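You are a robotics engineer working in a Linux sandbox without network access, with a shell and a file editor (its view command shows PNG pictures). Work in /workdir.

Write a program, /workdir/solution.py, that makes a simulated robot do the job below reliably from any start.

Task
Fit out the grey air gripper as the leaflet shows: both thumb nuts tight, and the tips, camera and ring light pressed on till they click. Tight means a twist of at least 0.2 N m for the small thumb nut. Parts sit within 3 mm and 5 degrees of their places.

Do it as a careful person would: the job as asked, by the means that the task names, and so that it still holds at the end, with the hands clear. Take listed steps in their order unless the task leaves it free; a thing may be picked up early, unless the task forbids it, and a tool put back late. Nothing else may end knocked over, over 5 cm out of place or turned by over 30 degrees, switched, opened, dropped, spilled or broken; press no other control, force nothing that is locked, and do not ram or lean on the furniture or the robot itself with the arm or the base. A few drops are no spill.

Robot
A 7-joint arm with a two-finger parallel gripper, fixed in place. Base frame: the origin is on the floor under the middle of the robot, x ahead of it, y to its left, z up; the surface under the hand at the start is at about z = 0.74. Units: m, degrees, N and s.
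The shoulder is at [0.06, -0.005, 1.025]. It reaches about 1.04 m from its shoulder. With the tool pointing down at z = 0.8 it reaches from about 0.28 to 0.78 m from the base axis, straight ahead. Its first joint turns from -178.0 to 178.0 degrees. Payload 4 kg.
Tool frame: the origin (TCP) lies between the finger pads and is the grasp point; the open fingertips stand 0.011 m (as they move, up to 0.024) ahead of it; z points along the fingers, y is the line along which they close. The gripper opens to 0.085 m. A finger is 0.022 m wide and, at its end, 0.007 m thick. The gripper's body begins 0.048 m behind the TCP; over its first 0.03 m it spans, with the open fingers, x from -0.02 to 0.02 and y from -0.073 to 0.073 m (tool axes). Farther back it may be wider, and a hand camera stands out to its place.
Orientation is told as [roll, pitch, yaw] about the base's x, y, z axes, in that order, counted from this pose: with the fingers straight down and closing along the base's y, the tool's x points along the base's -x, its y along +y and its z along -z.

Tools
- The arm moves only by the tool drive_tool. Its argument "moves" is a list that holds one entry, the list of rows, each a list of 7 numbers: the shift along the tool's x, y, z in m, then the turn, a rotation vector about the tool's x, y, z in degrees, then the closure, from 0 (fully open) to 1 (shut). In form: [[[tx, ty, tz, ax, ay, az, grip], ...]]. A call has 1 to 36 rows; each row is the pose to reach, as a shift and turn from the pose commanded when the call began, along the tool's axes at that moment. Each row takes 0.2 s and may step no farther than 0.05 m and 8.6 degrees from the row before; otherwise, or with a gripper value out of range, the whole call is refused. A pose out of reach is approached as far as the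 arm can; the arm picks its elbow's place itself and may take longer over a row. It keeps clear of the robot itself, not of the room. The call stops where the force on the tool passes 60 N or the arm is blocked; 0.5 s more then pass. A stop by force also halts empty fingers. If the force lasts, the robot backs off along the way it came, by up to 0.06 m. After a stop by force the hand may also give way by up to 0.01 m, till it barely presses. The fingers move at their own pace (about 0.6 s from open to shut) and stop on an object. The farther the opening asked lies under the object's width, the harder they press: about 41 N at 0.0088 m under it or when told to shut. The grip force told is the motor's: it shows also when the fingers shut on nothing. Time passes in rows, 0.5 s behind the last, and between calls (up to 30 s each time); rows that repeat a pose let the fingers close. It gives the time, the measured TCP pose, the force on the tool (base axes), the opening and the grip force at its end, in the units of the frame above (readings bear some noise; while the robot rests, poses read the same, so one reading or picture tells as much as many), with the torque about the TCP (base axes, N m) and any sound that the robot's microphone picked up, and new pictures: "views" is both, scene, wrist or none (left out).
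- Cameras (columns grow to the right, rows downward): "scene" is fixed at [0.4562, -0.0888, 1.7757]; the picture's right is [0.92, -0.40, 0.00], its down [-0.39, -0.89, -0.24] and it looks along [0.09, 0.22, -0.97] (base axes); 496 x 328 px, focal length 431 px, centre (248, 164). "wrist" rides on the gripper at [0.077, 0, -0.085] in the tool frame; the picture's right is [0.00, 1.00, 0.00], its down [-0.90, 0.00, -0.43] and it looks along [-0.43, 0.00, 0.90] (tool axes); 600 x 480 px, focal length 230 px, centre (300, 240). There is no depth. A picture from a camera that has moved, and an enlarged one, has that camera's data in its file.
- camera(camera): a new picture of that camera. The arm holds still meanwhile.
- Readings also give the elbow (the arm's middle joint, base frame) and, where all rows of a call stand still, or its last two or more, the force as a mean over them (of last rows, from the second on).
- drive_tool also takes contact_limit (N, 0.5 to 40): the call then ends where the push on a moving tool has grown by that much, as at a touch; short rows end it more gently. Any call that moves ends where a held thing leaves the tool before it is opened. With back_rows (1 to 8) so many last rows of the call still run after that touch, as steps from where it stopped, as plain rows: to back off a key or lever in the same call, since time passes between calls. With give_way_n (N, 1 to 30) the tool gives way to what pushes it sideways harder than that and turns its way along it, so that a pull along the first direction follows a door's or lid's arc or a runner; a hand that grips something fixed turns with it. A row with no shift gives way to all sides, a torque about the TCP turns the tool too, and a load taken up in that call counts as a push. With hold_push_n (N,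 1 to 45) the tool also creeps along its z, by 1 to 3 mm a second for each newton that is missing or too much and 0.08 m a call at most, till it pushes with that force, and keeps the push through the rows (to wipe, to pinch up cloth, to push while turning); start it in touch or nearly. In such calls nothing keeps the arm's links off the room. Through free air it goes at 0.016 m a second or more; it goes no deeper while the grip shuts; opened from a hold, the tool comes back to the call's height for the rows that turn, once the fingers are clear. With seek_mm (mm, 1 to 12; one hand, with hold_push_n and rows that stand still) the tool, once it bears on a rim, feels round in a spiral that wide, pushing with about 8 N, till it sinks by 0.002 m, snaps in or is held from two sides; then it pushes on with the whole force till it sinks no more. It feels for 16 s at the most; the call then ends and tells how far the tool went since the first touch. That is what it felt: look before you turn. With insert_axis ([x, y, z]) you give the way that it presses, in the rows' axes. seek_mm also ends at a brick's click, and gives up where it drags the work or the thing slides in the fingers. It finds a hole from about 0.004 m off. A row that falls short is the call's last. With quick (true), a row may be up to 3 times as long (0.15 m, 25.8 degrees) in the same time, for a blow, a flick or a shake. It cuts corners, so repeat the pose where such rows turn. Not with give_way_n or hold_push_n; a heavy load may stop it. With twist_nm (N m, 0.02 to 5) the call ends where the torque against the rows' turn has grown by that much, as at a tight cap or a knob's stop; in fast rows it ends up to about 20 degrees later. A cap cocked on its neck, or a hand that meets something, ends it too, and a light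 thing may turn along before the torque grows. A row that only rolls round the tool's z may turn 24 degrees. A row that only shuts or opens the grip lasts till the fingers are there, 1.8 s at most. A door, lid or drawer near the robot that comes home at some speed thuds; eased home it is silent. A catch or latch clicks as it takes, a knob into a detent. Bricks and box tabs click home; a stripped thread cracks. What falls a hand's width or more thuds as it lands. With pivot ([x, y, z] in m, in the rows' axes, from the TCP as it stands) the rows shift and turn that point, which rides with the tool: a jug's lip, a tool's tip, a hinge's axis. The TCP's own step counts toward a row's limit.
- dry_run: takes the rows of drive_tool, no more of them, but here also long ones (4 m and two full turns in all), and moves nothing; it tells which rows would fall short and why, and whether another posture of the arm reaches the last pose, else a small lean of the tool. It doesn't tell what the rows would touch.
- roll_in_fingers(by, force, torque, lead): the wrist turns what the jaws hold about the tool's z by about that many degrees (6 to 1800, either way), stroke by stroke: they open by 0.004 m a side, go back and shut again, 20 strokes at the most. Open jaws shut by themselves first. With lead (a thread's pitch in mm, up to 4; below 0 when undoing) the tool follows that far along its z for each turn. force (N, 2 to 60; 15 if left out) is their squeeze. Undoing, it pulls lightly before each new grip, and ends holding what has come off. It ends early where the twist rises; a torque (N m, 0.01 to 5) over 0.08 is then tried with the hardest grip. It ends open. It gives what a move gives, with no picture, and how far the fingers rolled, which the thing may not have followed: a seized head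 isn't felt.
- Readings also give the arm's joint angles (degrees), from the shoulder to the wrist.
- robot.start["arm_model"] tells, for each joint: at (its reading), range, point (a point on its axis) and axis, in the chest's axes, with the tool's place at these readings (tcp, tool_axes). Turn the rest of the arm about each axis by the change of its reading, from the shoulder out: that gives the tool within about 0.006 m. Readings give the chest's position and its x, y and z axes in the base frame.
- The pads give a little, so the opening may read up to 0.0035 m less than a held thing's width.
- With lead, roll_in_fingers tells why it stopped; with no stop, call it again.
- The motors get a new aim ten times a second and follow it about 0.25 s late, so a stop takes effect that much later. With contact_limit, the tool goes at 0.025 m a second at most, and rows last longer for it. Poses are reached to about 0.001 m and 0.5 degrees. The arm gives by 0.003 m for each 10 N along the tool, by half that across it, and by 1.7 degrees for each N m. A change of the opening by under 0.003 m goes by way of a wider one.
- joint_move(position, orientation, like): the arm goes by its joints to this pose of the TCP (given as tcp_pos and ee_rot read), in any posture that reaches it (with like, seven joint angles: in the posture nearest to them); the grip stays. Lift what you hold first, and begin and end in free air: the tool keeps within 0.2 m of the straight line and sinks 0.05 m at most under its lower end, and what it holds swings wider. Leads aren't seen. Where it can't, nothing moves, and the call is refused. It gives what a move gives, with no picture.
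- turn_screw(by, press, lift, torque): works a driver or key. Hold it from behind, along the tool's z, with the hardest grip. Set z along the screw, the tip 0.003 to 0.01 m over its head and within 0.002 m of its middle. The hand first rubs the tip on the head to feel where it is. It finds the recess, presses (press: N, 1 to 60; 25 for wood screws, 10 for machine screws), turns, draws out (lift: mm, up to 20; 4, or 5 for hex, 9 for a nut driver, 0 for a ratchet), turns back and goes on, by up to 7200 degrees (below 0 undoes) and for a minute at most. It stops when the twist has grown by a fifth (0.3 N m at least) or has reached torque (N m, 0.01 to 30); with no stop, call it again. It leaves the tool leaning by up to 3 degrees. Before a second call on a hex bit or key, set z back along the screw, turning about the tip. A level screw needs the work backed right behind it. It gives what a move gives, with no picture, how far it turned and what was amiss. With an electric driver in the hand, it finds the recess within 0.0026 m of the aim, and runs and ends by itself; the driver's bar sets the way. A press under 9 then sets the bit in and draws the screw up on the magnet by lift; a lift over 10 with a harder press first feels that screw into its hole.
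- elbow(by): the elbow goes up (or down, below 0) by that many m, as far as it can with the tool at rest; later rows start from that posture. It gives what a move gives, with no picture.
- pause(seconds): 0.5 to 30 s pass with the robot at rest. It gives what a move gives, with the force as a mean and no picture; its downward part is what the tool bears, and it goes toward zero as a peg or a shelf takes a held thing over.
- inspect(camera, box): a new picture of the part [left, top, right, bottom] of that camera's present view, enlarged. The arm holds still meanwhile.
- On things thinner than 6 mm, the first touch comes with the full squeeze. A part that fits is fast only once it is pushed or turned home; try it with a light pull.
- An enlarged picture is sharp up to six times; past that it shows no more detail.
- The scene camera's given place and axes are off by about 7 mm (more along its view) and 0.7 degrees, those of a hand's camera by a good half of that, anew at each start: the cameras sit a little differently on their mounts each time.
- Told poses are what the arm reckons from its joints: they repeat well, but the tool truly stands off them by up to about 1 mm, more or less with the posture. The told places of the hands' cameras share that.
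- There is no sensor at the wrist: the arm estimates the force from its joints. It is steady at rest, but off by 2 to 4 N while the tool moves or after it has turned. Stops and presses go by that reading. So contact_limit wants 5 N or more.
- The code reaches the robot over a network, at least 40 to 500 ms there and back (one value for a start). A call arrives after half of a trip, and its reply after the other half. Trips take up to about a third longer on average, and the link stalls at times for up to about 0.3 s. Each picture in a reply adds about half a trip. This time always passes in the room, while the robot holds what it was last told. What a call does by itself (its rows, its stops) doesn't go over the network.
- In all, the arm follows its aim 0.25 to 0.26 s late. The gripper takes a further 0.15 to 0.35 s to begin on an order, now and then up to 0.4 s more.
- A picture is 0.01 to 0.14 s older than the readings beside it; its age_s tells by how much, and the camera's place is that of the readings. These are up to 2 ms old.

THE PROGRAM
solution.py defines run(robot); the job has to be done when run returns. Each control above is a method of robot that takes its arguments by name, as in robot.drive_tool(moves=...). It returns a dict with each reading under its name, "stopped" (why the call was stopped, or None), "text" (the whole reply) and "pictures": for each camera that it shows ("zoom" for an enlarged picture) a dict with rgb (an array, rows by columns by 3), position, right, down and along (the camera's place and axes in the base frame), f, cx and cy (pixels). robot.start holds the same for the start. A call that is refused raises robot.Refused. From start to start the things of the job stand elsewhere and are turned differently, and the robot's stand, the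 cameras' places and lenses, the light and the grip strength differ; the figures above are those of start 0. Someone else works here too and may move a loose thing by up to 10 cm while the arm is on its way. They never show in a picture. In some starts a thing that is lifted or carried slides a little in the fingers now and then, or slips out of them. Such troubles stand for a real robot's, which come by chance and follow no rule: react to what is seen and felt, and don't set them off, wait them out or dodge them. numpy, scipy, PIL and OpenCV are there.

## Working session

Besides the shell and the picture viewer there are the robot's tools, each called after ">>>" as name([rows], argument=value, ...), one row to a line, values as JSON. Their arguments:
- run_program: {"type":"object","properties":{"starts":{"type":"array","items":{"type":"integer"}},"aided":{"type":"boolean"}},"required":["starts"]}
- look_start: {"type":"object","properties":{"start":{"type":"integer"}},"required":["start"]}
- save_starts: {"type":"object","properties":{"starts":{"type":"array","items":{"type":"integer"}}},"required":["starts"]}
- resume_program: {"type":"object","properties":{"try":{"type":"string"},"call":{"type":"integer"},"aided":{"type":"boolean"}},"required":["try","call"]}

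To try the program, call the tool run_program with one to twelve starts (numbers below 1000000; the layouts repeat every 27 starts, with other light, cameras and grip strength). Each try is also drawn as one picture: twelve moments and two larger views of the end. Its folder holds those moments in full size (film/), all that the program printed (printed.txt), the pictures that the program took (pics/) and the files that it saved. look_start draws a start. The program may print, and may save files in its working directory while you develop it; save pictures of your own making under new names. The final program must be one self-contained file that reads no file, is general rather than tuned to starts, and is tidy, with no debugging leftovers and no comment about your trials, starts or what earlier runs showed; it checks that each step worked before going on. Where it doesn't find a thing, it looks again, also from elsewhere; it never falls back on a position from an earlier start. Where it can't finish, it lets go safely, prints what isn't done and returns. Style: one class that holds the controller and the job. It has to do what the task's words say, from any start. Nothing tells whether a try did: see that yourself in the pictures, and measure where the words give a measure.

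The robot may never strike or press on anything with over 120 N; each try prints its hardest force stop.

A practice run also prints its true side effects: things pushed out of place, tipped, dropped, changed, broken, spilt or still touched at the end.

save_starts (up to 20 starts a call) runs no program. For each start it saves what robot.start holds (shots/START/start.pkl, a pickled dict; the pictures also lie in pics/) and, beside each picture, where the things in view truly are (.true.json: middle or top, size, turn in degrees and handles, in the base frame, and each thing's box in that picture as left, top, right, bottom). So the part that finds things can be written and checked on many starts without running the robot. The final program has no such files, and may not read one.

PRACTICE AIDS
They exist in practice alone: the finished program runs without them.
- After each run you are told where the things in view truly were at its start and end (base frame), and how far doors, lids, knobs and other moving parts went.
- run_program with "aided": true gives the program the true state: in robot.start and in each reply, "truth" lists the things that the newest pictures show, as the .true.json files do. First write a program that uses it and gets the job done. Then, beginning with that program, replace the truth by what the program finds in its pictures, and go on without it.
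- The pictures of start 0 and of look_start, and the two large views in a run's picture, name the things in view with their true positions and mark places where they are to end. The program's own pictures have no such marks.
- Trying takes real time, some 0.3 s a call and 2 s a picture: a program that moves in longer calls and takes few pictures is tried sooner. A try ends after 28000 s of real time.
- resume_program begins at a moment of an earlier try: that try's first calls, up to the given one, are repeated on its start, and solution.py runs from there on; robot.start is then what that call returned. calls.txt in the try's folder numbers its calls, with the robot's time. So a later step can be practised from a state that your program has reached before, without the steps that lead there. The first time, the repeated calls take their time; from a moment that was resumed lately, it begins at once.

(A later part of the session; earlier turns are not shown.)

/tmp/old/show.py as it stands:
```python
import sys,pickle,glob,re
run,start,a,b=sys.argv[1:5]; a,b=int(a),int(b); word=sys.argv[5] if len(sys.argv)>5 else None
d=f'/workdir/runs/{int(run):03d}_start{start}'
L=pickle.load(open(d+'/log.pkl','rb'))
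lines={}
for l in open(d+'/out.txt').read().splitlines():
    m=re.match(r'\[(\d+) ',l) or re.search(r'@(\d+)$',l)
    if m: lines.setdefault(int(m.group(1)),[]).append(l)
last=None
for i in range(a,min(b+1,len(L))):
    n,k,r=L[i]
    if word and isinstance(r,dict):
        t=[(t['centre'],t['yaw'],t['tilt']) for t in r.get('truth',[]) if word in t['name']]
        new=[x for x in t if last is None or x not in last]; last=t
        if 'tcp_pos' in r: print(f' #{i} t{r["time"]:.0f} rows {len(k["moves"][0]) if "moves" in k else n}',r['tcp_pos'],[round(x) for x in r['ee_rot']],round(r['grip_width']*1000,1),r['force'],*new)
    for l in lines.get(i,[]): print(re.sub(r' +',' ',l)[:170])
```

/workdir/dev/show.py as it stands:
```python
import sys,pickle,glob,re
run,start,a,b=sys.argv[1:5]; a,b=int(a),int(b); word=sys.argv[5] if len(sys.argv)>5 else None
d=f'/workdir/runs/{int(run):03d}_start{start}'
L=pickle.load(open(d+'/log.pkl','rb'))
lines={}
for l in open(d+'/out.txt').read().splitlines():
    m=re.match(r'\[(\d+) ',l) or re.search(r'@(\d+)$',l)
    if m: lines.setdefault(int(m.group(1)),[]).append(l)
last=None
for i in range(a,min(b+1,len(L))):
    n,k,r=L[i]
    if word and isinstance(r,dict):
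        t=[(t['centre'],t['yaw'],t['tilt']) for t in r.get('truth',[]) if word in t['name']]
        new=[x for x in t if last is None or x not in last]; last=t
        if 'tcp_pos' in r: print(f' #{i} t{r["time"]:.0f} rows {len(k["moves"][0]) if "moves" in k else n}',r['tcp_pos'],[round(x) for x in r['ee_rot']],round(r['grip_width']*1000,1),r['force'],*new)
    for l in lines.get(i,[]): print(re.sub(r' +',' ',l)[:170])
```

>>> run_program(starts=[200,201,202,203,204,205,206,207,208,209,210,213], aided=true)

```text
start 200: the program ran to its end; ended at 771 s after 351 calls; force stops 0; side effects: none; picture: runs/041_start200/film.png
truly, at the start (base frame, m): gripper finger middle [0.665, -0.254, 0.773], turned -67.0 degrees; gripper finger middle [0.54, -0.336, 0.773], turned -48.0 degrees; small thumb nut middle [0.561, 0.061, 0.747], turned -178.0 degrees; rubber tip middle [0.542, -0.115, 0.753], turned -123.0 degrees; small thumb nut middle [0.567, -0.483, 0.747], turned 141.0 degrees; rubber tip middle [0.481, -0.29, 0.753], turned 127.0 degrees; small camera middle [0.663, -0.094, 0.767], turned 51.0 degrees; ring light middle [0.364, -0.181, 0.746], turned 79.0 degrees
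truly, at the end (base frame, m): gripper finger middle [0.6, -0.248, 0.868], turned -90.0 degrees; gripper finger middle [0.6, -0.152, 0.868], turned 90.0 degrees; small thumb nut middle [0.6, -0.134, 0.85], turned -73.0 degrees; rubber tip middle [0.6, -0.178, 0.903], turned -153.0 degrees; small thumb nut middle [0.6, -0.266, 0.85], turned 140.0 degrees; rubber tip middle [0.6, -0.222, 0.903], turned 128.0 degrees; small camera middle [0.538, -0.2, 0.823], turned 180.0 degrees; ring light middle [0.538, -0.2, 0.842], turned 77.0 degrees; leaflet middle [0.871, -0.311, 0.873], turned -73.0 degrees
LANDED [-99.0, -7.0, 161.0] [([-155.0, 16.0, 7.0], 0), ([283.0, -33.0, 7.0], 0)]
Setback: TEST DROP thumb nut @63
LANDED [191.0, -21.0, 111.0] [([-66.0, 0.0, 110.0], 0), ([177.0, -33.0, 7.0], 180)]
Setback: TEST DROP thumb nut @153
The air gripper is fitted out.

start 201: the program ran to its end; ended at 1171 s after 543 calls; force stops 0; side effects: none; picture: runs/041_start201/film.png
truly, at the start (base frame, m): gripper finger middle [0.506, 0.064, 0.773], turned 77.0 degrees; gripper finger middle [0.671, -0.272, 0.773], turned -51.0 degrees; small thumb nut middle [0.64, 0.115, 0.747], turned 160.0 degrees; rubber tip middle [0.551, 0.142, 0.753], turned 66.0 degrees; small thumb nut middle [0.745, 0.073, 0.747], turned -47.0 degrees; rubber tip middle [0.742, -0.307, 0.753], turned -69.0 degrees; small camera middle [0.51, 0.246, 0.767], turned 23.0 degrees; ring light middle [0.656, -0.157, 0.746], turned -154.0 degrees
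truly, at the end (base frame, m): gripper finger middle [0.7, -0.048, 0.868], turned -90.0 degrees; gripper finger middle [0.7, 0.048, 0.868], turned 90.0 degrees; small thumb nut middle [0.7, 0.066, 0.85], turned 122.0 degrees; rubber tip middle [0.7, -0.022, 0.903], turned 118.0 degrees; small thumb nut middle [0.7, -0.066, 0.85], turned 53.0 degrees; rubber tip middle [0.7, 0.022, 0.903], turned -10.0 degrees; small camera middle [0.638, 0.0, 0.823], turned 1.0 degrees; ring light middle [0.638, 0.0, 0.842], turned -154.0 degrees; leaflet middle [0.956, -0.088, 0.873], turned -87.0 degrees
LANDED [-120.0, 35.0, 116.0] [([-116.0, -61.0, 7.0], 0), ([-118.0, 27.0, 7.0], 0)]
Setback: TEST DROP thumb nut @28
LANDED [-39.0, -200.0, 131.0] [([6.0, -213.0, 32.0], 90), ([271.0, -29.0, 33.0], 0)]
Setback: TEST DROP finger @42
LANDED [115.0, -123.0, 130.0] [([47.0, -1.0, 128.0], 0), ([189.0, -87.0, 9.0], 92)]
Setback: TEST DROP finger @113
Setback: the fingers missed the thumb nut @180
LANDED [-116.0, -59.0, 110.0] [([-118.0, -60.0, 7.0], 0), ([-188.0, -36.0, 7.0], 0)]
Setback: TEST DROP thumb nut @197
LANDED [-23.0, -160.0, 109.0] [([-67.0, -1.0, 110.0], 0), ([-140.0, -193.0, 7.0], 180)]
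Setback: TEST DROP thumb nut @253
LANDED [-22.0, -0.0, 209.0] [([-7.0, -60.0, 65.0], 119), ([306.0, 42.0, 13.0], 0)]
Setback: TEST DROP rubber tip @340
LANDED [-92.0, -115.0, 122.0] [([-97.0, -116.0, 27.0], 0)]
Setback: TEST DROP camera @455
Setback: the ring light does not click @523
The air gripper is fitted out.

start 202: the program ran to its end; ended at 768 s after 354 calls; force stops 0; side effects: none; picture: runs/041_start202/film.png
truly, at the start (base frame, m): gripper finger middle [0.748, 0.217, 0.773], turned -25.0 degrees; gripper finger middle [0.448, 0.08, 0.773], turned 112.0 degrees; small thumb nut middle [0.62, 0.338, 0.747], turned -132.0 degrees; rubber tip middle [0.658, -0.08, 0.753], turned 124.0 degrees; small thumb nut middle [0.664, -0.3, 0.747], turned 104.0 degrees; rubber tip middle [0.583, -0.142, 0.753], turned -65.0 degrees; small camera middle [0.59, 0.141, 0.767], turned -64.0 degrees; ring light middle [0.72, -0.117, 0.746], turned 152.0 degrees
truly, at the end (base frame, m): gripper finger middle [0.65, 0.002, 0.868], turned -90.0 degrees; gripper finger middle [0.65, 0.098, 0.868], turned 90.0 degrees; small thumb nut middle [0.65, 0.116, 0.85], turned -179.0 degrees; rubber tip middle [0.65, 0.028, 0.903], turned 123.0 degrees; small thumb nut middle [0.65, -0.016, 0.85], turned 104.0 degrees; rubber tip middle [0.65, 0.072, 0.903], turned -64.0 degrees; small camera middle [0.588, 0.05, 0.823], turned 0.0 degrees; ring light middle [0.588, 0.05, 0.842], turned 151.0 degrees; leaflet middle [0.93, -0.081, 0.873], turned -103.0 degrees
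LANDED [-20.0, -32.0, 182.0] [([49.0, -0.0, 128.0], 0), ([-69.0, -79.0, 33.0], 0)]
Setback: TEST DROP finger @45
LANDED [-256.0, -25.0, 110.0] [([-286.0, -30.0, 7.0], 0), ([351.0, 13.0, 7.0], 0)]
Setback: TEST DROP thumb nut @96
LANDED [244.0, 8.0, 110.0] [([-65.0, 0.0, 110.0], 0), ([247.0, 6.0, 7.0], 0)]
Setback: TEST DROP thumb nut @191
The air gripper is fitted out.

start 203: the program ran to its end; ended at 877 s after 406 calls; force stops 0; side effects: none; picture: runs/041_start203/film.png
truly, at the start (base frame, m): gripper finger middle [0.465, 0.251, 0.773], turned 123.0 degrees; gripper finger middle [0.545, 0.188, 0.773], turned 159.0 degrees; small thumb nut middle [0.538, 0.128, 0.747], turned -18.0 degrees; rubber tip middle [0.523, 0.248, 0.753], turned 114.0 degrees; small thumb nut middle [0.696, 0.033, 0.747], turned -28.0 degrees; rubber tip middle [0.62, 0.034, 0.753], turned -95.0 degrees; small camera middle [0.636, 0.402, 0.767], turned -75.0 degrees; ring light middle [0.448, -0.109, 0.746], turned 161.0 degrees
truly, at the end (base frame, m): gripper finger middle [0.65, 0.198, 0.868], turned 90.0 degrees; gripper finger middle [0.65, 0.102, 0.868], turned -90.0 degrees; small thumb nut middle [0.65, 0.216, 0.85], turned 45.0 degrees; rubber tip middle [0.65, 0.172, 0.903], turned 112.0 degrees; small thumb nut middle [0.65, 0.084, 0.85], turned -53.0 degrees; rubber tip middle [0.65, 0.128, 0.903], turned -92.0 degrees; small camera middle [0.588, 0.15, 0.823], turned 90.0 degrees; ring light middle [0.588, 0.15, 0.842], turned 162.0 degrees; leaflet middle [0.933, 0.11, 0.873], turned -90.0 degrees
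LANDED [67.0, -1.0, 162.0] [([160.0, 173.0, 7.0], 180), ([117.0, 46.0, 7.0], 0)]
Setback: TEST DROP thumb nut @67
LANDED [239.0, -8.0, 109.0] [([214.0, 13.0, 13.0], 90), ([66.0, -0.0, 110.0], 0)]
Setback: TEST DROP thumb nut @161
LANDED [81.0, -18.0, 167.0] [([-98.0, -127.0, 13.0], 0), ([89.0, -23.0, 7.0], 90)]
Setback: TEST DROP rubber tip @219
LANDED [0.0, -67.0, 124.0] [([1.0, -61.0, 90.0], 6)]
Setback: TEST DROP camera @324
The air gripper is fitted out.

start 204: the program ran to its end; ended at 796 s after 292 calls; force stops 0; side effects: none; picture: runs/041_start204/film.png
truly, at the start (base frame, m): gripper finger middle [0.68, -0.23, 0.773], turned 111.0 degrees; gripper finger middle [0.42, -0.325, 0.773], turned 138.0 degrees; small thumb nut middle [0.736, 0.215, 0.747], turned -166.0 degrees; rubber tip middle [0.446, 0.035, 0.753], turned -129.0 degrees; small thumb nut middle [0.505, -0.057, 0.747], turned 125.0 degrees; rubber tip middle [0.717, -0.156, 0.753], turned 146.0 degrees; small camera middle [0.779, 0.137, 0.767], turned -154.0 degrees; ring light middle [0.515, -0.24, 0.746], turned -8.0 degrees
truly, at the end (base frame, m): gripper finger middle [0.6, -0.051, 0.868], turned 90.0 degrees; gripper finger middle [0.6, -0.147, 0.868], turned -90.0 degrees; small thumb nut middle [0.736, 0.215, 0.747], turned -166.0 degrees; rubber tip middle [0.446, 0.035, 0.753], turned -129.0 degrees; small thumb nut middle [0.59, -0.034, 0.753], turned 105.0 degrees; rubber tip middle [0.717, -0.156, 0.753], turned 146.0 degrees; small camera middle [0.779, 0.137, 0.767], turned -154.0 degrees; ring light middle [0.514, -0.239, 0.746], turned -10.0 degrees
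LANDED [126.0, -75.0, 131.0] [([-49.0, -0.0, 128.0], 0), ([70.0, -51.0, 32.0], 90)]
Setback: TEST DROP finger @45
LANDED [-67.0, -0.0, 162.0] [([-316.0, 135.0, 7.0], 0), ([-66.0, -10.0, 13.0], 90)]
Setback: TEST DROP thumb nut @207
Setback: the arm fell short of a pose @234
Setback: the arm fell short of a pose @265
Setback: the arm fell short of a pose @271
Setback: the arm fell short of a pose @277
Setback: the arm fell short of a pose @283
Setback: the arm fell short of a pose @289
Not done: thumb nut, thumb nut, rubber tip, rubber tip, camera, ring light

start 205: the program ran to its end; ended at 879 s after 441 calls; force stops 0; side effects: ag nut1 on the floor; picture: runs/041_start205/film.png
truly, at the start (base frame, m): gripper finger middle [0.498, 0.071, 0.773], turned 99.0 degrees; gripper finger middle [0.708, -0.006, 0.773], turned -67.0 degrees; small thumb nut middle [0.615, 0.398, 0.747], turned -136.0 degrees; rubber tip middle [0.648, 0.236, 0.753], turned -5.0 degrees; small thumb nut middle [0.588, -0.194, 0.747], turned -47.0 degrees; rubber tip middle [0.579, -0.074, 0.753], turned -140.0 degrees; small camera middle [0.631, 0.295, 0.767], turned -114.0 degrees; ring light middle [0.411, -0.111, 0.746], turned -178.0 degrees
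truly, at the end (base frame, m): gripper finger middle [0.65, 0.148, 0.868], turned 91.0 degrees; gripper finger middle [0.65, 0.052, 0.868], turned -90.0 degrees; small thumb nut middle [0.65, 0.034, 0.85], turned 28.0 degrees; small thumb nut middle [0.666, -0.862, 0.013], turned -49.0 degrees; rubber tip middle [0.579, -0.074, 0.753], turned -140.0 degrees; small camera middle [0.631, 0.295, 0.767], turned -114.0 degrees; ring light middle [0.411, -0.111, 0.746], turned -178.0 degrees
LANDED [22.0, 7.0, 181.0] [([29.0, -152.0, 33.0], 0), ([59.0, 78.0, 9.0], 92)]
Setback: TEST DROP finger @28
LANDED [-153.0, -249.0, 114.0] [([-48.0, -0.0, 128.0], 0), ([-170.0, -237.0, 9.0], 92)]
Setback: TEST DROP finger @80
LANDED [-66.0, 0.0, 161.0] [([-57.0, 4.0, 116.0], 67), ([294.0, -62.0, 7.0], 0)]
Setback: TEST DROP thumb nut @132
LANDED [31.0, -17.0, 210.0] [([66.0, -0.0, 110.0], 0), ([961.0, 14.0, -727.0], 90)]
Setback: TEST DROP thumb nut @228
Setback: no thumb nut was found @265
Setback: the arm fell short of a pose @295
Setback: no thumb nut was found @330
Setback: no thumb nut was found @365
Setback: no thumb nut was found @401
Setback: no thumb nut was found @438
Not done: thumb nut, rubber tip, rubber tip, camera, ring light

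start 206: the program ran to its end; ended at 920 s after 400 calls; force stops 0; side effects: none; picture: runs/041_start206/film.png
truly, at the start (base frame, m): gripper finger middle [0.437, -0.294, 0.773], turned -167.0 degrees; gripper finger middle [0.284, -0.797, 0.773], turned -123.0 degrees; small thumb nut middle [0.482, -0.351, 0.747], turned -132.0 degrees; rubber tip middle [0.582, -0.383, 0.753], turned 161.0 degrees; small thumb nut middle [0.421, -0.555, 0.747], turned 31.0 degrees; rubber tip middle [0.2, -0.612, 0.753], turned 37.0 degrees; small camera middle [0.693, -0.355, 0.767], turned -135.0 degrees; ring light middle [0.342, -0.408, 0.746], turned -23.0 degrees
truly, at the end (base frame, m): gripper finger middle [0.426, -0.493, 0.868], turned -135.0 degrees; gripper finger middle [0.494, -0.425, 0.868], turned 44.0 degrees; small thumb nut middle [0.413, -0.506, 0.85], turned -123.0 degrees; rubber tip middle [0.475, -0.443, 0.903], turned 151.0 degrees; small thumb nut middle [0.506, -0.413, 0.85], turned -73.0 degrees; rubber tip middle [0.444, -0.475, 0.903], turned 33.0 degrees; small camera middle [0.416, -0.416, 0.823], turned -135.0 degrees; ring light middle [0.416, -0.416, 0.842], turned -23.0 degrees; leaflet middle [0.586, -0.764, 0.873], turned -128.0 degrees
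LANDED [22.0, -0.0, 182.0] [([107.0, -132.0, 9.0], 92), ([361.0, 116.0, 33.0], 0)]
Setback: TEST DROP finger @28
LANDED [108.0, 38.0, 115.0] [([206.0, 52.0, 7.0], 180)]
Setback: TEST DROP thumb nut @105
LANDED [196.0, -154.0, 83.0] [([240.0, -213.0, 7.0], 180)]
Setback: TEST DROP thumb nut @168
LANDED [-43.0, 5.0, 209.0] [([-60.0, 8.0, 131.0], 0), ([291.0, -74.0, 13.0], 0)]
Setback: TEST DROP rubber tip @248
LANDED [81.0, -17.0, 184.0] [([100.0, -21.0, 13.0], 0)]
Setback: TEST DROP rubber tip @305
LANDED [-227.0, 12.0, 122.0] [([-232.0, 48.0, 27.0], 0)]
Setback: TEST DROP camera @342
The air gripper is fitted out.

start 207: the program ran to its end; ended at 915 s after 453 calls; force stops 0; side effects: none; picture: runs/041_start207/film.png
truly, at the start (base frame, m): gripper finger middle [0.535, -0.01, 0.773], turned 124.0 degrees; gripper finger middle [0.459, -0.303, 0.773], turned -59.0 degrees; small thumb nut middle [0.653, 0.114, 0.747], turned 73.0 degrees; rubber tip middle [0.607, 0.007, 0.753], turned -81.0 degrees; small thumb nut middle [0.638, -0.327, 0.747], turned -39.0 degrees; rubber tip middle [0.613, -0.383, 0.753], turned 86.0 degrees; small camera middle [0.721, 0.127, 0.767], turned 18.0 degrees; ring light middle [0.417, -0.172, 0.746], turned -167.0 degrees
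truly, at the end (base frame, m): gripper finger middle [0.6, -0.052, 0.868], turned 90.0 degrees; gripper finger middle [0.6, -0.148, 0.868], turned -90.0 degrees; small thumb nut middle [0.6, -0.034, 0.85], turned 59.0 degrees; rubber tip middle [0.6, -0.078, 0.904], turned -109.0 degrees; small thumb nut middle [0.6, -0.166, 0.85], turned -113.0 degrees; rubber tip middle [0.6, -0.122, 0.903], turned 62.0 degrees; small camera middle [0.538, -0.1, 0.823], turned 0.0 degrees; ring light middle [0.538, -0.1, 0.842], turned -164.0 degrees; leaflet middle [0.899, -0.192, 0.873], turned -84.0 degrees
Setback: the thumb nut slipped @77
LANDED [-184.0, 42.0, 110.0] [([-191.0, 45.0, 7.0], 0), ([229.0, 36.0, 7.0], 0)]
Setback: TEST DROP thumb nut @94
LANDED [174.0, 24.0, 110.0] [([-64.0, -0.0, 110.0], 0), ([188.0, 28.0, 7.0], 0)]
Setback: TEST DROP thumb nut @150
Setback: the thumb nut slipped @167
LANDED [23.0, -0.0, 209.0] [([-20.0, -0.0, 164.0], 2), ([45.0, -2.0, 117.0], 45)]
Setback: TEST DROP rubber tip @304
LANDED [-171.0, -57.0, 123.0] [([-132.0, -67.0, 14.0], 90)]
Setback: TEST DROP camera @360
Setback: the ring light slipped @411
The air gripper is fitted out.

start 208: the program ran to its end; ended at 1106 s after 409 calls; force stops 0; side effects: none; picture: runs/041_start208/film.png
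truly, at the start (base frame, m): gripper finger middle [0.637, 0.314, 0.773], turned 125.0 degrees; gripper finger middle [0.559, 0.095, 0.773], turned 19.0 degrees; small thumb nut middle [0.56, 0.246, 0.747], turned -180.0 degrees; rubber tip middle [0.412, 0.237, 0.753], turned 138.0 degrees; small thumb nut middle [0.644, -0.05, 0.747], turned 161.0 degrees; rubber tip middle [0.62, -0.008, 0.753], turned -75.0 degrees; small camera middle [0.641, 0.229, 0.767], turned 157.0 degrees; ring light middle [0.533, -0.086, 0.746], turned 99.0 degrees
truly, at the end (base frame, m): gripper finger middle [0.65, 0.052, 0.868], turned -90.0 degrees; gripper finger middle [0.65, 0.148, 0.868], turned 90.0 degrees; small thumb nut middle [0.65, 0.166, 0.85], turned -26.0 degrees; rubber tip middle [0.65, 0.078, 0.903], turned 137.0 degrees; small thumb nut middle [0.65, 0.034, 0.85], turned 154.0 degrees; rubber tip middle [0.65, 0.122, 0.903], turned 115.0 degrees; small camera middle [0.588, 0.1, 0.823], turned 0.0 degrees; ring light middle [0.588, 0.1, 0.842], turned 103.0 degrees; leaflet middle [0.882, 0.149, 0.873], turned -83.0 degrees
LANDED [-177.0, 34.0, 131.0] [([-203.0, -60.0, 9.0], 92), ([-48.0, -0.0, 128.0], 0)]
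Setback: TEST DROP finger @45
Setback: the finger slipped @96
LANDED [108.0, -3.0, 144.0] [([133.0, -3.0, 7.0], 0)]
Setback: TEST DROP thumb nut @130
LANDED [-130.0, -72.0, 128.0] [([-175.0, -108.0, 7.0], 180), ([66.0, 0.0, 110.0], 0)]
Setback: TEST DROP thumb nut @187
LANDED [62.0, -10.0, 192.0] [([-137.0, -238.0, 13.0], 0), ([-44.0, -199.0, 7.0], 90)]
Setback: TEST DROP rubber tip @272
LANDED [0.0, -62.0, 148.0] [([-7.0, -144.0, 14.0], 90)]
Setback: TEST DROP camera @346
The air gripper is fitted out.

start 209: the program ran to its end; ended at 970 s after 488 calls; force stops 0; side effects: none; picture: runs/041_start209/film.png
truly, at the start (base frame, m): gripper finger middle [0.674, -0.041, 0.773], turned 29.0 degrees; gripper finger middle [0.73, 0.157, 0.773], turned 44.0 degrees; small thumb nut middle [0.578, -0.116, 0.747], turned -116.0 degrees; rubber tip middle [0.532, 0.188, 0.753], turned 142.0 degrees; small thumb nut middle [0.382, 0.082, 0.747], turned -96.0 degrees; small camera middle [0.609, 0.159, 0.767], turned 159.0 degrees; ring light middle [0.416, -0.29, 0.746], turned 132.0 degrees
truly, at the end (base frame, m): gripper finger middle [0.6, 0.048, 0.868], turned 90.0 degrees; gripper finger middle [0.6, -0.048, 0.868], turned -90.0 degrees; small thumb nut middle [0.6, -0.066, 0.85], turned -57.0 degrees; rubber tip middle [0.6, 0.022, 0.903], turned 143.0 degrees; small thumb nut middle [0.6, 0.066, 0.85], turned -145.0 degrees; rubber tip middle [0.6, -0.022, 0.903], turned 157.0 degrees; small camera middle [0.538, 0.0, 0.823], turned -179.0 degrees; ring light middle [0.538, 0.0, 0.842], turned 137.0 degrees; leaflet middle [0.909, -0.086, 0.873], turned -85.0 degrees
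LANDED [49.0, 60.0, 134.0] [([18.0, 96.0, 33.0], 0), ([-157.0, 130.0, 33.0], 0)]
Setback: TEST DROP finger @28
Setback: the finger slipped @61
LANDED [68.0, -1.0, 161.0] [([31.0, 92.0, 7.0], 180), ([-82.0, -218.0, 7.0], 0)]
Setback: TEST DROP thumb nut @98
Setback: the thumb nut slipped @157
LANDED [-68.0, -31.0, 162.0] [([66.0, -0.0, 110.0], 0), ([-73.0, -58.0, 7.0], 0)]
Setback: TEST DROP thumb nut @246
LANDED [-41.0, 11.0, 208.0] [([-188.0, -68.0, 13.0], 0), ([-43.0, 65.0, 7.0], 89)]
Setback: TEST DROP rubber tip @340
LANDED [221.0, -11.0, 112.0] [([-22.0, -0.0, 163.0], 0), ([212.0, 90.0, 13.0], 0)]
Setback: TEST DROP rubber tip @394
LANDED [161.0, -129.0, 108.0] [([181.0, -140.0, 6.0], 0)]
Setback: TEST DROP ring light @459
The air gripper is fitted out.

start 210: the program ran to its end; ended at 1444 s after 649 calls; force stops 0; side effects: none; picture: runs/041_start210/film.png
truly, at the start (base frame, m): gripper finger middle [0.613, 0.427, 0.773], turned -156.0 degrees; gripper finger middle [0.616, 0.069, 0.773], turned 95.0 degrees; small thumb nut middle [0.557, 0.054, 0.747], turned -95.0 degrees; rubber tip middle [0.462, 0.338, 0.753], turned 99.0 degrees; small thumb nut middle [0.369, -0.014, 0.747], turned -139.0 degrees; rubber tip middle [0.544, 0.196, 0.753], turned 35.0 degrees; small camera middle [0.686, 0.496, 0.767], turned -144.0 degrees; ring light middle [0.7, -0.158, 0.746], turned 45.0 degrees
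truly, at the end (base frame, m): gripper finger middle [0.65, 0.102, 0.868], turned -89.0 degrees; gripper finger middle [0.65, 0.198, 0.868], turned 90.0 degrees; small thumb nut middle [0.65, 0.084, 0.85], turned -97.0 degrees; rubber tip middle [0.649, 0.128, 0.903], turned 100.0 degrees; small thumb nut middle [0.65, 0.216, 0.85], turned -93.0 degrees; rubber tip middle [0.65, 0.172, 0.903], turned 34.0 degrees; small camera middle [0.588, 0.15, 0.823], turned 90.0 degrees; ring light middle [0.588, 0.15, 0.842], turned -52.0 degrees; leaflet middle [0.854, 0.179, 0.873], turned -78.0 degrees
LANDED [13.0, -9.0, 182.0] [([-277.0, -36.0, 33.0], 0), ([21.0, -11.0, 76.0], 74)]
Setback: TEST DROP finger @28
Setback: the fingers missed the finger @65
Setback: the arm fell short of a pose @136
Setback: the finger sits badly in the fingers @254
LANDED [96.0, -93.0, 120.0] [([95.0, -92.0, 7.0], 0), ([164.0, -281.0, 7.0], 0)]
Setback: TEST DROP thumb nut @292
LANDED [-60.0, -137.0, 127.0] [([66.0, 0.0, 110.0], 0), ([-58.0, -146.0, 7.0], 0)]
Setback: TEST DROP thumb nut @380
LANDED [-70.0, -75.0, 122.0] [([-81.0, -71.0, 27.0], 0)]
Setback: TEST DROP camera @512
Setback: the camera slipped @529
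LANDED [36.0, -65.0, 153.0] [([86.0, -62.0, 6.0], 0)]
Setback: TEST DROP ring light @600
Setback: the ring light slipped @619
The air gripper is fitted out.

start 213: the program ran to its end; ended at 736 s after 285 calls; force stops 0; side effects: none; picture: runs/041_start213/film.png
truly, at the start (base frame, m): gripper finger middle [0.266, -0.515, 0.773], turned 127.0 degrees; gripper finger middle [0.114, -0.515, 0.773], turned -155.0 degrees; small thumb nut middle [0.382, -0.523, 0.747], turned -24.0 degrees; small thumb nut middle [0.263, -0.615, 0.747], turned 54.0 degrees; rubber tip middle [0.047, -0.573, 0.753], turned -9.0 degrees; small camera middle [0.388, -0.639, 0.767], turned -100.0 degrees; ring light middle [-0.036, -0.659, 0.746], turned 66.0 degrees
truly, at the end (base frame, m): gripper finger middle [0.102, -0.65, 0.868], turned -180.0 degrees; gripper finger middle [-0.042, -0.365, 0.746], turned -82.0 degrees; small thumb nut middle [0.382, -0.523, 0.747], turned -24.0 degrees; rubber tip middle [0.131, -0.451, 0.747], turned 137.0 degrees; small thumb nut middle [0.263, -0.615, 0.747], turned 54.0 degrees; rubber tip middle [0.028, -0.571, 0.747], turned -98.0 degrees; small camera middle [0.388, -0.639, 0.767], turned -100.0 degrees
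LANDED [120.0, -231.0, 88.0] [([19.0, -199.0, 7.0], 89), ([103.0, -77.0, 13.0], 0)]
Setback: TEST DROP rubber tip @41
LANDED [18.0, -58.0, 158.0] [([-116.0, -136.0, 33.0], 0), ([124.0, -76.0, 9.0], 92)]
Setback: TEST DROP finger @55
LANDED [169.0, -175.0, 140.0] [([48.0, -0.0, 128.0], 0), ([171.0, -268.0, 6.0], 134)]
Setback: TEST DROP finger @107
solution.py:764: RuntimeWarning: invalid value encountered in arccos
  return within_reach(T @ pose(turn=axis / length(axis) * (np.degrees(np.arccos(cosine)) - WRIST_BEND) / 2), reach)
Setback: maximum recursion depth exceeded @267
Setback: maximum recursion depth exceeded @270
Setback: maximum recursion depth exceeded @273
Setback: maximum recursion depth exceeded @276
Setback: maximum recursion depth exceeded @279
Setback: maximum recursion depth exceeded @282
Not done: finger, thumb nut, thumb nut, rubber tip, rubber tip, camera, ring light
```

```bash
cd /workdir/dev; python show.py 41 213 105 275 | cut -c1-210 | head -70
```

```text
[105 288s] ! ['out of reach, approached as far as the arm can: row 1']
[105 288s] elbow [-131.1, 57.4, -3.9, 83.1, -39.0, 71.3, 142.5]
[106 292s] ! ['heard: thud']
Setback: TEST DROP finger @107
[133 329s] stray [ 170.82 -256.02 20.61] [ 175.08 -282.79 33.44] 101.52 0.24
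[134 362s] ! ['out of reach, approached as far as the arm can: row 1']
[134 362s] elbow [-86.8, 32.3, 2.8, 97.5, -1.8, 50.6, -56.1]
[152 382s] stray [-233.05 -13.61 59.78] [-230.71 -22.49 68.18] 37.88 0.11
[171 436s] stray [ 150.11 -222.05 56.4 ] [ 158.58 -228. 44.41] 45.98 0.44
[191 490s] stray [ 155.75 -236.82 26.38] [ 161.82 -239.86 44.05] 25.20 0.24
[208 558s] pick finger [ -27.52 -374.97 740. ] cost 0.72 w 16 lean 0.00 roll 33.68 room 6.00 [0. 0. 3.] [0. 0. 3.] direct
[213 566s] part [ -18.46 -388.76 740. ] [ 0. 0. 106.67] 0.25 (0.82, 0.46)
[213 566s] rival [ -10.78 -421.4 771.7 ] [-60.24 -74.61 -60.24] 0.44
[213 566s] pick finger [ -10.78 -421.4 771.7 ] cost 0.81 w 16 lean 0.00 roll 23.52 room 6.00 [0. 0. 3.] [0. 0. 3.] REGRASP
[216 571s] part [ -18.38 -396.83 740. ] [ 0. 0. 107.02] 0.41 (0.8, 0.46)
[216 571s] rival [ -18.38 -396.83 740. ] [ 0. 0. 107.02] 0.41
[216 571s] pick finger [ -18.38 -396.83 740. ] cost 0.21 w 16 lean 0.00 roll 26.55 room 6.00 [0. 0. 3.] [0. 0. 3.] direct
[219 575s] part [ -19.78 -382.6 740. ] [ 0. 0. 102.79] 0.31 (0.8, 0.48)
[219 575s] rival [ -8.49 -386.85 750.02] [ 76.65 -60.71 -58.63] 0.55
[222 581s] pick finger [ -17.43 -394.26 740. ] cost 0.19 w 16 lean 0.00 roll 27.43 room 6.00 [0. 0. 3.] [0. 0. 3.] direct
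[227 588s] part [ -18.68 -397.61 740. ] [ 0. 0. 108.61] 0.40 (0.79, 0.5)
[227 588s] rival [ -18.7 -397.63 740. ] [ 0. 0. 108.61] 0.40
[227 588s] pick finger [ -18.7 -397.63 740. ] cost 0.21 w 16 lean 0.00 roll 28.08 room 6.00 [0. 0. 3.] [0. 0. 3.] direct
[230 591s] part [ -14.54 -406.54 771.7 ] [-60.91 -74.25 -60.91] 0.39 (0.64, 0.58)
[230 591s] rival [ -8.97 -386.05 750.02] [ 76.95 -60.15 -58.09] 0.55
[230 591s] pick finger [ -8.97 -386.05 750.02] cost 10.50 w 12 lean 47.00 roll -48.01 room 6.00 [0. 0. 3.] [0. 0. 3.] REGRASP
[234 599s] part [ -8.72 -385.1 750.02] [ 77.43 -59.23 -57.2 ] 0.08 True
[234 599s] rival [ -19.14 -390.64 771.7 ] [ 76.7 -64.17 76.7 ] 0.20
[258 636s] stray [ 169.86 -259.02 20.41] [ 171.18 -267.76 4.93] 133.69 0.76
[258 636s] pick finger [ -14.92 -405.64 767.72] cost 6.93 w None lean 45.00 roll 43.67 room 6.00 [0. 0. 3.] [-33.46 37.16 0. ] SHOVE
[262 673s] stray again 0.99
[265 685s] shoved [ 0.33 -0.38 -0.19] [0.6, -1.5, -0.6] None
Setback: maximum recursion depth exceeded @267
Setback: maximum recursion depth exceeded @270
Setback: maximum recursion depth exceeded @273
```

```bash
cd /workdir/dev; python show.py 41 204 45 275 | grep -v "strokes\|bear\|rival" | cut -c1-210 | head -70
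```

```text
Setback: TEST DROP finger @45
[72 143s] stray [ 83.8 -52.9 47.82] [ 68.16 -51.53 33.82] 95.89 0.29
[90 199s] stray [ 91.37 -52.36 8.95] [ 67.01 -53.91 28.49] 97.04 0.34
[108 259s] stray [ 91.08 -34.11 79.18] [ 76.82 -29.48 70.97] 25.27 0.16
[141 348s] stray [ 88.05 -14.95 111.3 ] [ 86.13 -38. 81.24] 11.61 0.15
[145 388s] pick finger [ 548.04 -200.88 771.7 ] cost 7.41 w 20 lean 15.00 roll -69.25 room 5.77 [0. 0. 3.] [-8.66 5. 3. ] REGRASP
[150 400s] part [ 546.72 -202.84 771.7 ] [-71.21 -68.02 -71.21] 0.99 (0.66, 0.94)
[153 409s] grip 19.90 [0.18 0.2 0.16] [0.1, 0.9, 0.3]
[157 419s] held [0.07 0.43 0.1 ] [-0. -0.5 -0. ] 0.99
[159 424s] lower [0.64 0.13 0.45] [1.4, 1.2, -0.1] True 0
[162 429s] pick finger [ 599.25 -340.09 771.7 ] cost 10.06 w 16 lean 45.00 roll 83.19 room 6.00 [0. 0. 3.] [0. 0. 3.] REGRASP
[167 437s] part [ 599.86 -339.68 771.7 ] [ 44.53 -81.78 44.53] 0.82 (0.74, 0.86)
[170 447s] grip 16.10 [-0.38 -0.34 0.53] [0.4, 0.7, -1.2]
[174 456s] held [ 0.06 0.48 -0.31] [0. 0.57 0. ] 0.92
[176 461s] lower [ 0.01 -0.46 -0.55] [0.1, -0.3, 0.5] True 0
[179 466s] pick finger [ 599.25 -340.09 740. ] cost 0.45 w 16 lean 0.00 roll 92.34 room 6.00 [0. 0. 3.] [0. 0. 3.] direct
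[183 470s] part [ 599.11 -340.17 740. ] [ 0. 0. 57.6] 0.98 (0.86, 0.98)
[187 480s] grip 16.10 [ 0.22 0.02 -0.41] [0.4, 0.2, -0.8]
[190 488s] held [ 0.01 0.32 -0.13] [ 0. 0. -0.] 0.96
[190 488s] seat [-0.32 -0.21 0.11] -0.22 0.77
[192 495s] lower [-0.03 0.89 -0.58] [0.3, 0.7, 0.5] True 0
[196 500s] seated [0.07 0.45 0. ] -0.12 0.98
[196 500s] pick thumb nut [505.45 -56.37 740. ] cost 0.76 w 26 lean 7.00 roll -71.39 room 6.00 [0. 0. 3.] [0. 0. 3.] direct
[200 504s] part [504.6 -57.84 740. ] [0. 0. 0.06] 0.99 (0.91, 0.92)
[204 515s] grip 25.70 [-0.07 -0.53 0.36] [-1.1, -0.2, -0.7]
Setback: TEST DROP thumb nut @207
[231 574s] ! ['out of reach, approached as far as the arm can: row 1']
[231 574s] elbow [105.1, -22.9, 148.8, 86.2, 12.2, 74.3, 52.1]
[234 583s] ! ['out of reach, approached as far as the arm can: row 18 (row 18: joint 1 at its end (1 is at the shoulder); short by 0.035 m and 1.0 degrees)']
Setback: the arm fell short of a pose @234
[238 587s] ! ['out of reach, approached as far as the arm can: row 1']
[238 587s] elbow [175.5, -59.2, 96.2, 50.4, 61.8, 104.6, -13.2]
[242 593s] ! ['out of reach, approached as far as the arm can: row 1']
[242 593s] elbow [175.2, -56.6, 102.2, 51.8, 56.7, 101.7, -12.2]
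[245 601s] ! ['out of reach, approached as far as the arm can: row 1']
[245 601s] elbow [139.5, -23.6, 144.1, 86.4, 14.0, 74.5, 110.3]
[259 631s] ! ['out of reach, approached as far as the arm can: row 1']
[259 631s] elbow [46.0, -13.0, 57.5, 117.6, 11.6, 70.0, -15.6]
[262 638s] ! ['out of reach, approached as far as the arm can: row 1']
[262 638s] elbow [115.2, -21.2, 164.2, 86.1, 5.8, 73.4, 58.0]
[265 647s] ! ['out of reach, approached as far as the arm can: row 18 (row 18: joint 1 at its end (1 is at the shoulder); short by 0.037 m and 2.0 degrees)']
Setback: the arm fell short of a pose @265
[268 650s] pick thumb nut [736.05 214.92 740. ] cost 0.72 w 26 lean 7.00 roll 12.66 room 6.00 [0. 0. 3.] [0. 0. 3.] direct
[270 683s] ! ['out of reach, approached as far as the arm can: row 1']
[270 683s] elbow [175.3, -59.8, 95.0, 50.1, 63.1, 105.2, -12.9]
[271 684s] ! ['out of reach, approached as far as the arm can: row 2 (row 2: joint 1 at its end (1 is at the shoulder); short by 0.015 m and 1.0 degrees)']
Setback: the arm fell short of a pose @271
[274 688s] pick thumb nut [736.05 214.92 740. ] cost 0.71 w 26 lean 7.00 roll 12.66 room 6.00 [0. 0. 3.] [0. 0. 3.] direct
```

```bash
cd /workdir/dev; python show.py 41 210 28 285 | grep -v "strokes\|bear\|rival" | cut -c1-190 | head -70;  python show.py 41 205 215 230 | cut -c1-200; python show.py 41 205 290 296 | cut -c1-200; python show.py 41 201 495 545 | cut -c1-160
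```

```text
Setback: TEST DROP finger @28
[56 105s] stray [ 12.82 -26.1 95.41] [ 21.18 -11.39 75.02] 74.76 0.82
[56 105s] pick finger [606.63 126.78 806.34] cost 19.49 w 6 lean 14.89 roll -10.16 room 3.71 [0. 0. 3.] [-43.3 -25. 3. ] REGRASP
[60 140s] stray again 0.93
[63 145s] grip 0.00 [1.79 0.52 4.68] [2.6, 0.9, 3.1]
Setback: the fingers missed the finger @65
[92 186s] stray [ 10.07 -23.56 98.75] [ 0.62 -31.93 116.48] 97.51 0.27
[125 264s] stray [-345.22 36.8 54.75] [-324.92 10.99 50. ] 19.78 0.11
[134 318s] pick finger [612.44 425.95 740. ] cost 1.15 w 16 lean 7.00 roll -12.91 room 6.00 [0. 0. 3.] [0. 0. 3.] direct
Setback: the arm fell short of a pose @136
[139 330s] pick finger [612.44 425.95 740. ] cost 0.64 w 16 lean 7.00 roll -12.91 room 6.00 [0. 0. 3.] [0. 0. 3.] direct
[144 336s] part [612.61 427.17 740. ] [ -0. -0. -155.95] 1.00 (0.76, 0.98)
[147 343s] grip 16.00 [-0.06 -0.26 0.03] [-0.8, -0.4, -0.5]
[150 348s] held [ 0.2 -0.33 0.03] [-0. 0.02 -0. ] 0.85
[150 348s] seat [-0.16 0.15 0.01] 0.05 0.59
[152 354s] lower [-0.42 0.04 0.3 ] [0.1, 0.3, 2.8] True 0
[156 359s] seated [-0.51 -0.2 0. ] 0.55 0.99
[156 359s] pick finger [596.6 278.21 750.02] cost 10.49 w 12 lean 32.00 roll 84.70 room 6.00 [0. 0. 3.] [0. 0. 3.] REGRASP
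[161 365s] part [596.6 278.21 750.02] [ 18.31 -120.12 -116. ] 0.00 True
[185 396s] stray [ 8.49 -21.37 98.3 ] [ 31.68 -22.51 96.8 ] 89.89 0.31
[223 486s] stray [-345.65 35.85 54.72] [-353.87 56.36 24.62] 16.51 0.20
[240 542s] ! ['out of reach, approached as far as the arm can: row 1']
[240 542s] elbow [29.4, 31.6, 32.6, 93.9, -18.8, 60.4, -21.7]
[243 544s] stray [ 7.75 -34.56 73.97] [ 18.75 -10.39 74.37] 79.47 0.81
[243 544s] pick finger [607.45 125.83 808.34] cost 98.90 w 6 lean 18.59 roll -4.87 room 1.52 [13.44 3.38 3. ] [ 0. 0. 25.] REGRASP
[247 581s] stray again 0.91
[250 586s] grip 5.60 [-0.11 0.72 0.29] [1.0, -0.6, -0.2]
[254 598s] held [-0.53 -2.46 -0.19] [ 3.82 -2.01 -1.76] 0.66
[254 598s] held slid [ 0.27 -2.66 -1.18] 0.68
Setback: the finger sits badly in the fingers @254
[261 613s] ! ['out of reach, approached as far as the arm can: row 1']
[261 613s] elbow [52.5, 49.3, 8.9, 75.8, 39.1, 102.9, -138.2]
[264 617s] pick finger [450.9 110.48 740. ] cost 0.94 w 16 lean 0.00 roll 29.92 room 6.00 [0. 0. 3.] [0. 0. 3.] direct
[269 626s] part [451.1 110.72 740. ] [ -0. -0. -132.06] 1.00 (0.81, 0.94)
[272 633s] grip 16.00 [0.19 0.07 0.09] [1.4, -1.3, -1.6]
[275 641s] held [ 0.96 -0.25 0.9 ] [0. 1.7 0. ] 0.99
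[275 641s] held slid [ 0.82 -0.25 1.1 ] 0.98
[275 641s] seat [ 0.09 -0.33 0.03] -0.18 0.77
[277 647s] lower [ 0.16 -0.13 0.07] [0.1, 0.2, 1.4] True 0
[281 651s] seated [0.65 0.42 0. ] -0.10 0.99
[281 651s] pick thumb nut [556.77 54.42 740. ] cost 0.26 w 26 lean 0.00 roll -109.94 room 6.00 [0. 0. 3.] [0. 0. 3.] direct
[285 655s] part [556.56 53.9 740. ] [0. 0. 0.06] 1.00 (0.87, 0.96)
[216 497s] seat [ 0.11 0.03 -0.16] 0.02 0.74
[217 497s] seated [-0.16 0.27 -1.11] 0.00 0.99
[217 497s] nut left -0.11 True
[217 497s] pick thumb nut [ 587.92 -193.79 740. ] cost 0.22 w 26 lean 0.00 roll 47.80 room 6.00 [0. 0. 3.] [0. 0. 3.] direct
[221 501s] part [ 588.06 -193.5 740. ] [0. 0. 4.13] 1.00 (0.92, 1.0)
[225 509s] grip 25.20 [0.44 0.5 0.27] [-1.1, 1.9, 0.4]
[227 516s] ! ['heard: thud, thud']
Setback: TEST DROP thumb nut @228
Setback: the arm fell short of a pose @295
[498 1109s] grip 43.20 [ 0.4 -0.07 0.76] [0.7, 0.5, 1.8]
[501 1114s] held [0.3 0.41 0.1 ] [-0. -0.62 -0. ] 0.94
[501 1114s] seat [-0.4 -0.17 0.02] 0.26 0.90
[503 1119s] lower [ 1.27 -0.12 4.25] [1.3, 0.8, -1.3] True 3
[504 1120s] bear [-0.2 0. -0.1] [-0.6 2.2 5. ] 43.20 3
[505 1121s] bear [-0.5 -0.2 -3.7] [-0.4 1.7 5.2] 43.20 4
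[507 1123s] ! ['heard: pop']
[509 1125s] seated [ 0.86 -0.51 0. ] 0.00 0.97
[512 1128s] seated [-0.23 0.1 0. ] 0.00 0.96
[515 1134s] lower [-0.78 0.25 0.73] [-0.5, 1.3, 0.0] True 4
[516 1136s] bear [0.2 0.1 0. ] [-0.2 2.2 5.4] 25.90 4
[517 1137s] bear [ 0.3 0.2 -0.1] [-3. 2.2 12.7] 26.40 4
[518 1138s] bear [ 0.3 0.3 -0.1] [-4.4 2.3 17.2] 26.90 4
[519 1139s] bear [ 0.4 0.3 -0.2] [-4.9 2.2 18.8] 26.90 4
[520 1140s] bear [ 0.4 0.4 -0.2] [-5.5 2.2 21.7] 27.20 4
[520 1140s] pressed 21.70 0.53 4
[521 1141s] ! ['heard: pop', 'stopped in row 4: the held thing left the tool; the commanded pose is now the measured one']
[523 1143s] seated [-0.02 0.16 0. ] 0.00 0.97
Setback: the ring light does not click @523
[529 1150s] seated [ 0. -0.05 0. ] 0.00 0.98
[532 1157s] lower [-0.08 0.35 0.73] [-0.6, -0.6, 1.5] True 4
[533 1159s] bear [0.1 0. 0. ] [-3.1 0.8 7.6] 25.90 4
[534 1160s] bear [ 0.2 0.1 -0.1] [-5.7 1.2 14.7] 26.40 4
[535 1161s] bear [ 0.2 0.2 -0.1] [-6.8 1.3 17.8] 26.90 4
[536 1162s] bear [ 0.3 0.2 -0.1] [-7.5 1.4 19.4] 26.90 4
[536 1162s] pressed 19.40 0.63 4
[539 1165s] seated [-0.08 0.08 0. ] 0.00 0.98
[541 1168s] final body [-0.67 0.17 -0.73] 0.77
[543 1170s] final body [ 0.16 0.16 -0.42] 0.78
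[543 1170s] final finger [ 0.38 -0.76 0. ] 0.20 0.90
[543 1170s] final finger [ 0.44 -0.59 0. ] 0.26 0.96
[543 1170s] final thumb nut [ 0.19 -0.41 -0.69] 0.00 0.93
[543 1170s] final thumb nut [ 0.23 -0.17 0.03] 0.00 0.92
[543 1170s] final rubber tip [ 0.54 -0.61 -0.39] 0.00 0.90
[543 1170s] final rubber tip [ 0.49 -0.67 -0.25] 0.00 0.89
[543 1170s] final camera [ 0.07 -0.26 0. ] 0.57 0.83
[543 1170s] final ring light [ 0.14 -0.25 -0.31] 0.00 0.97
```

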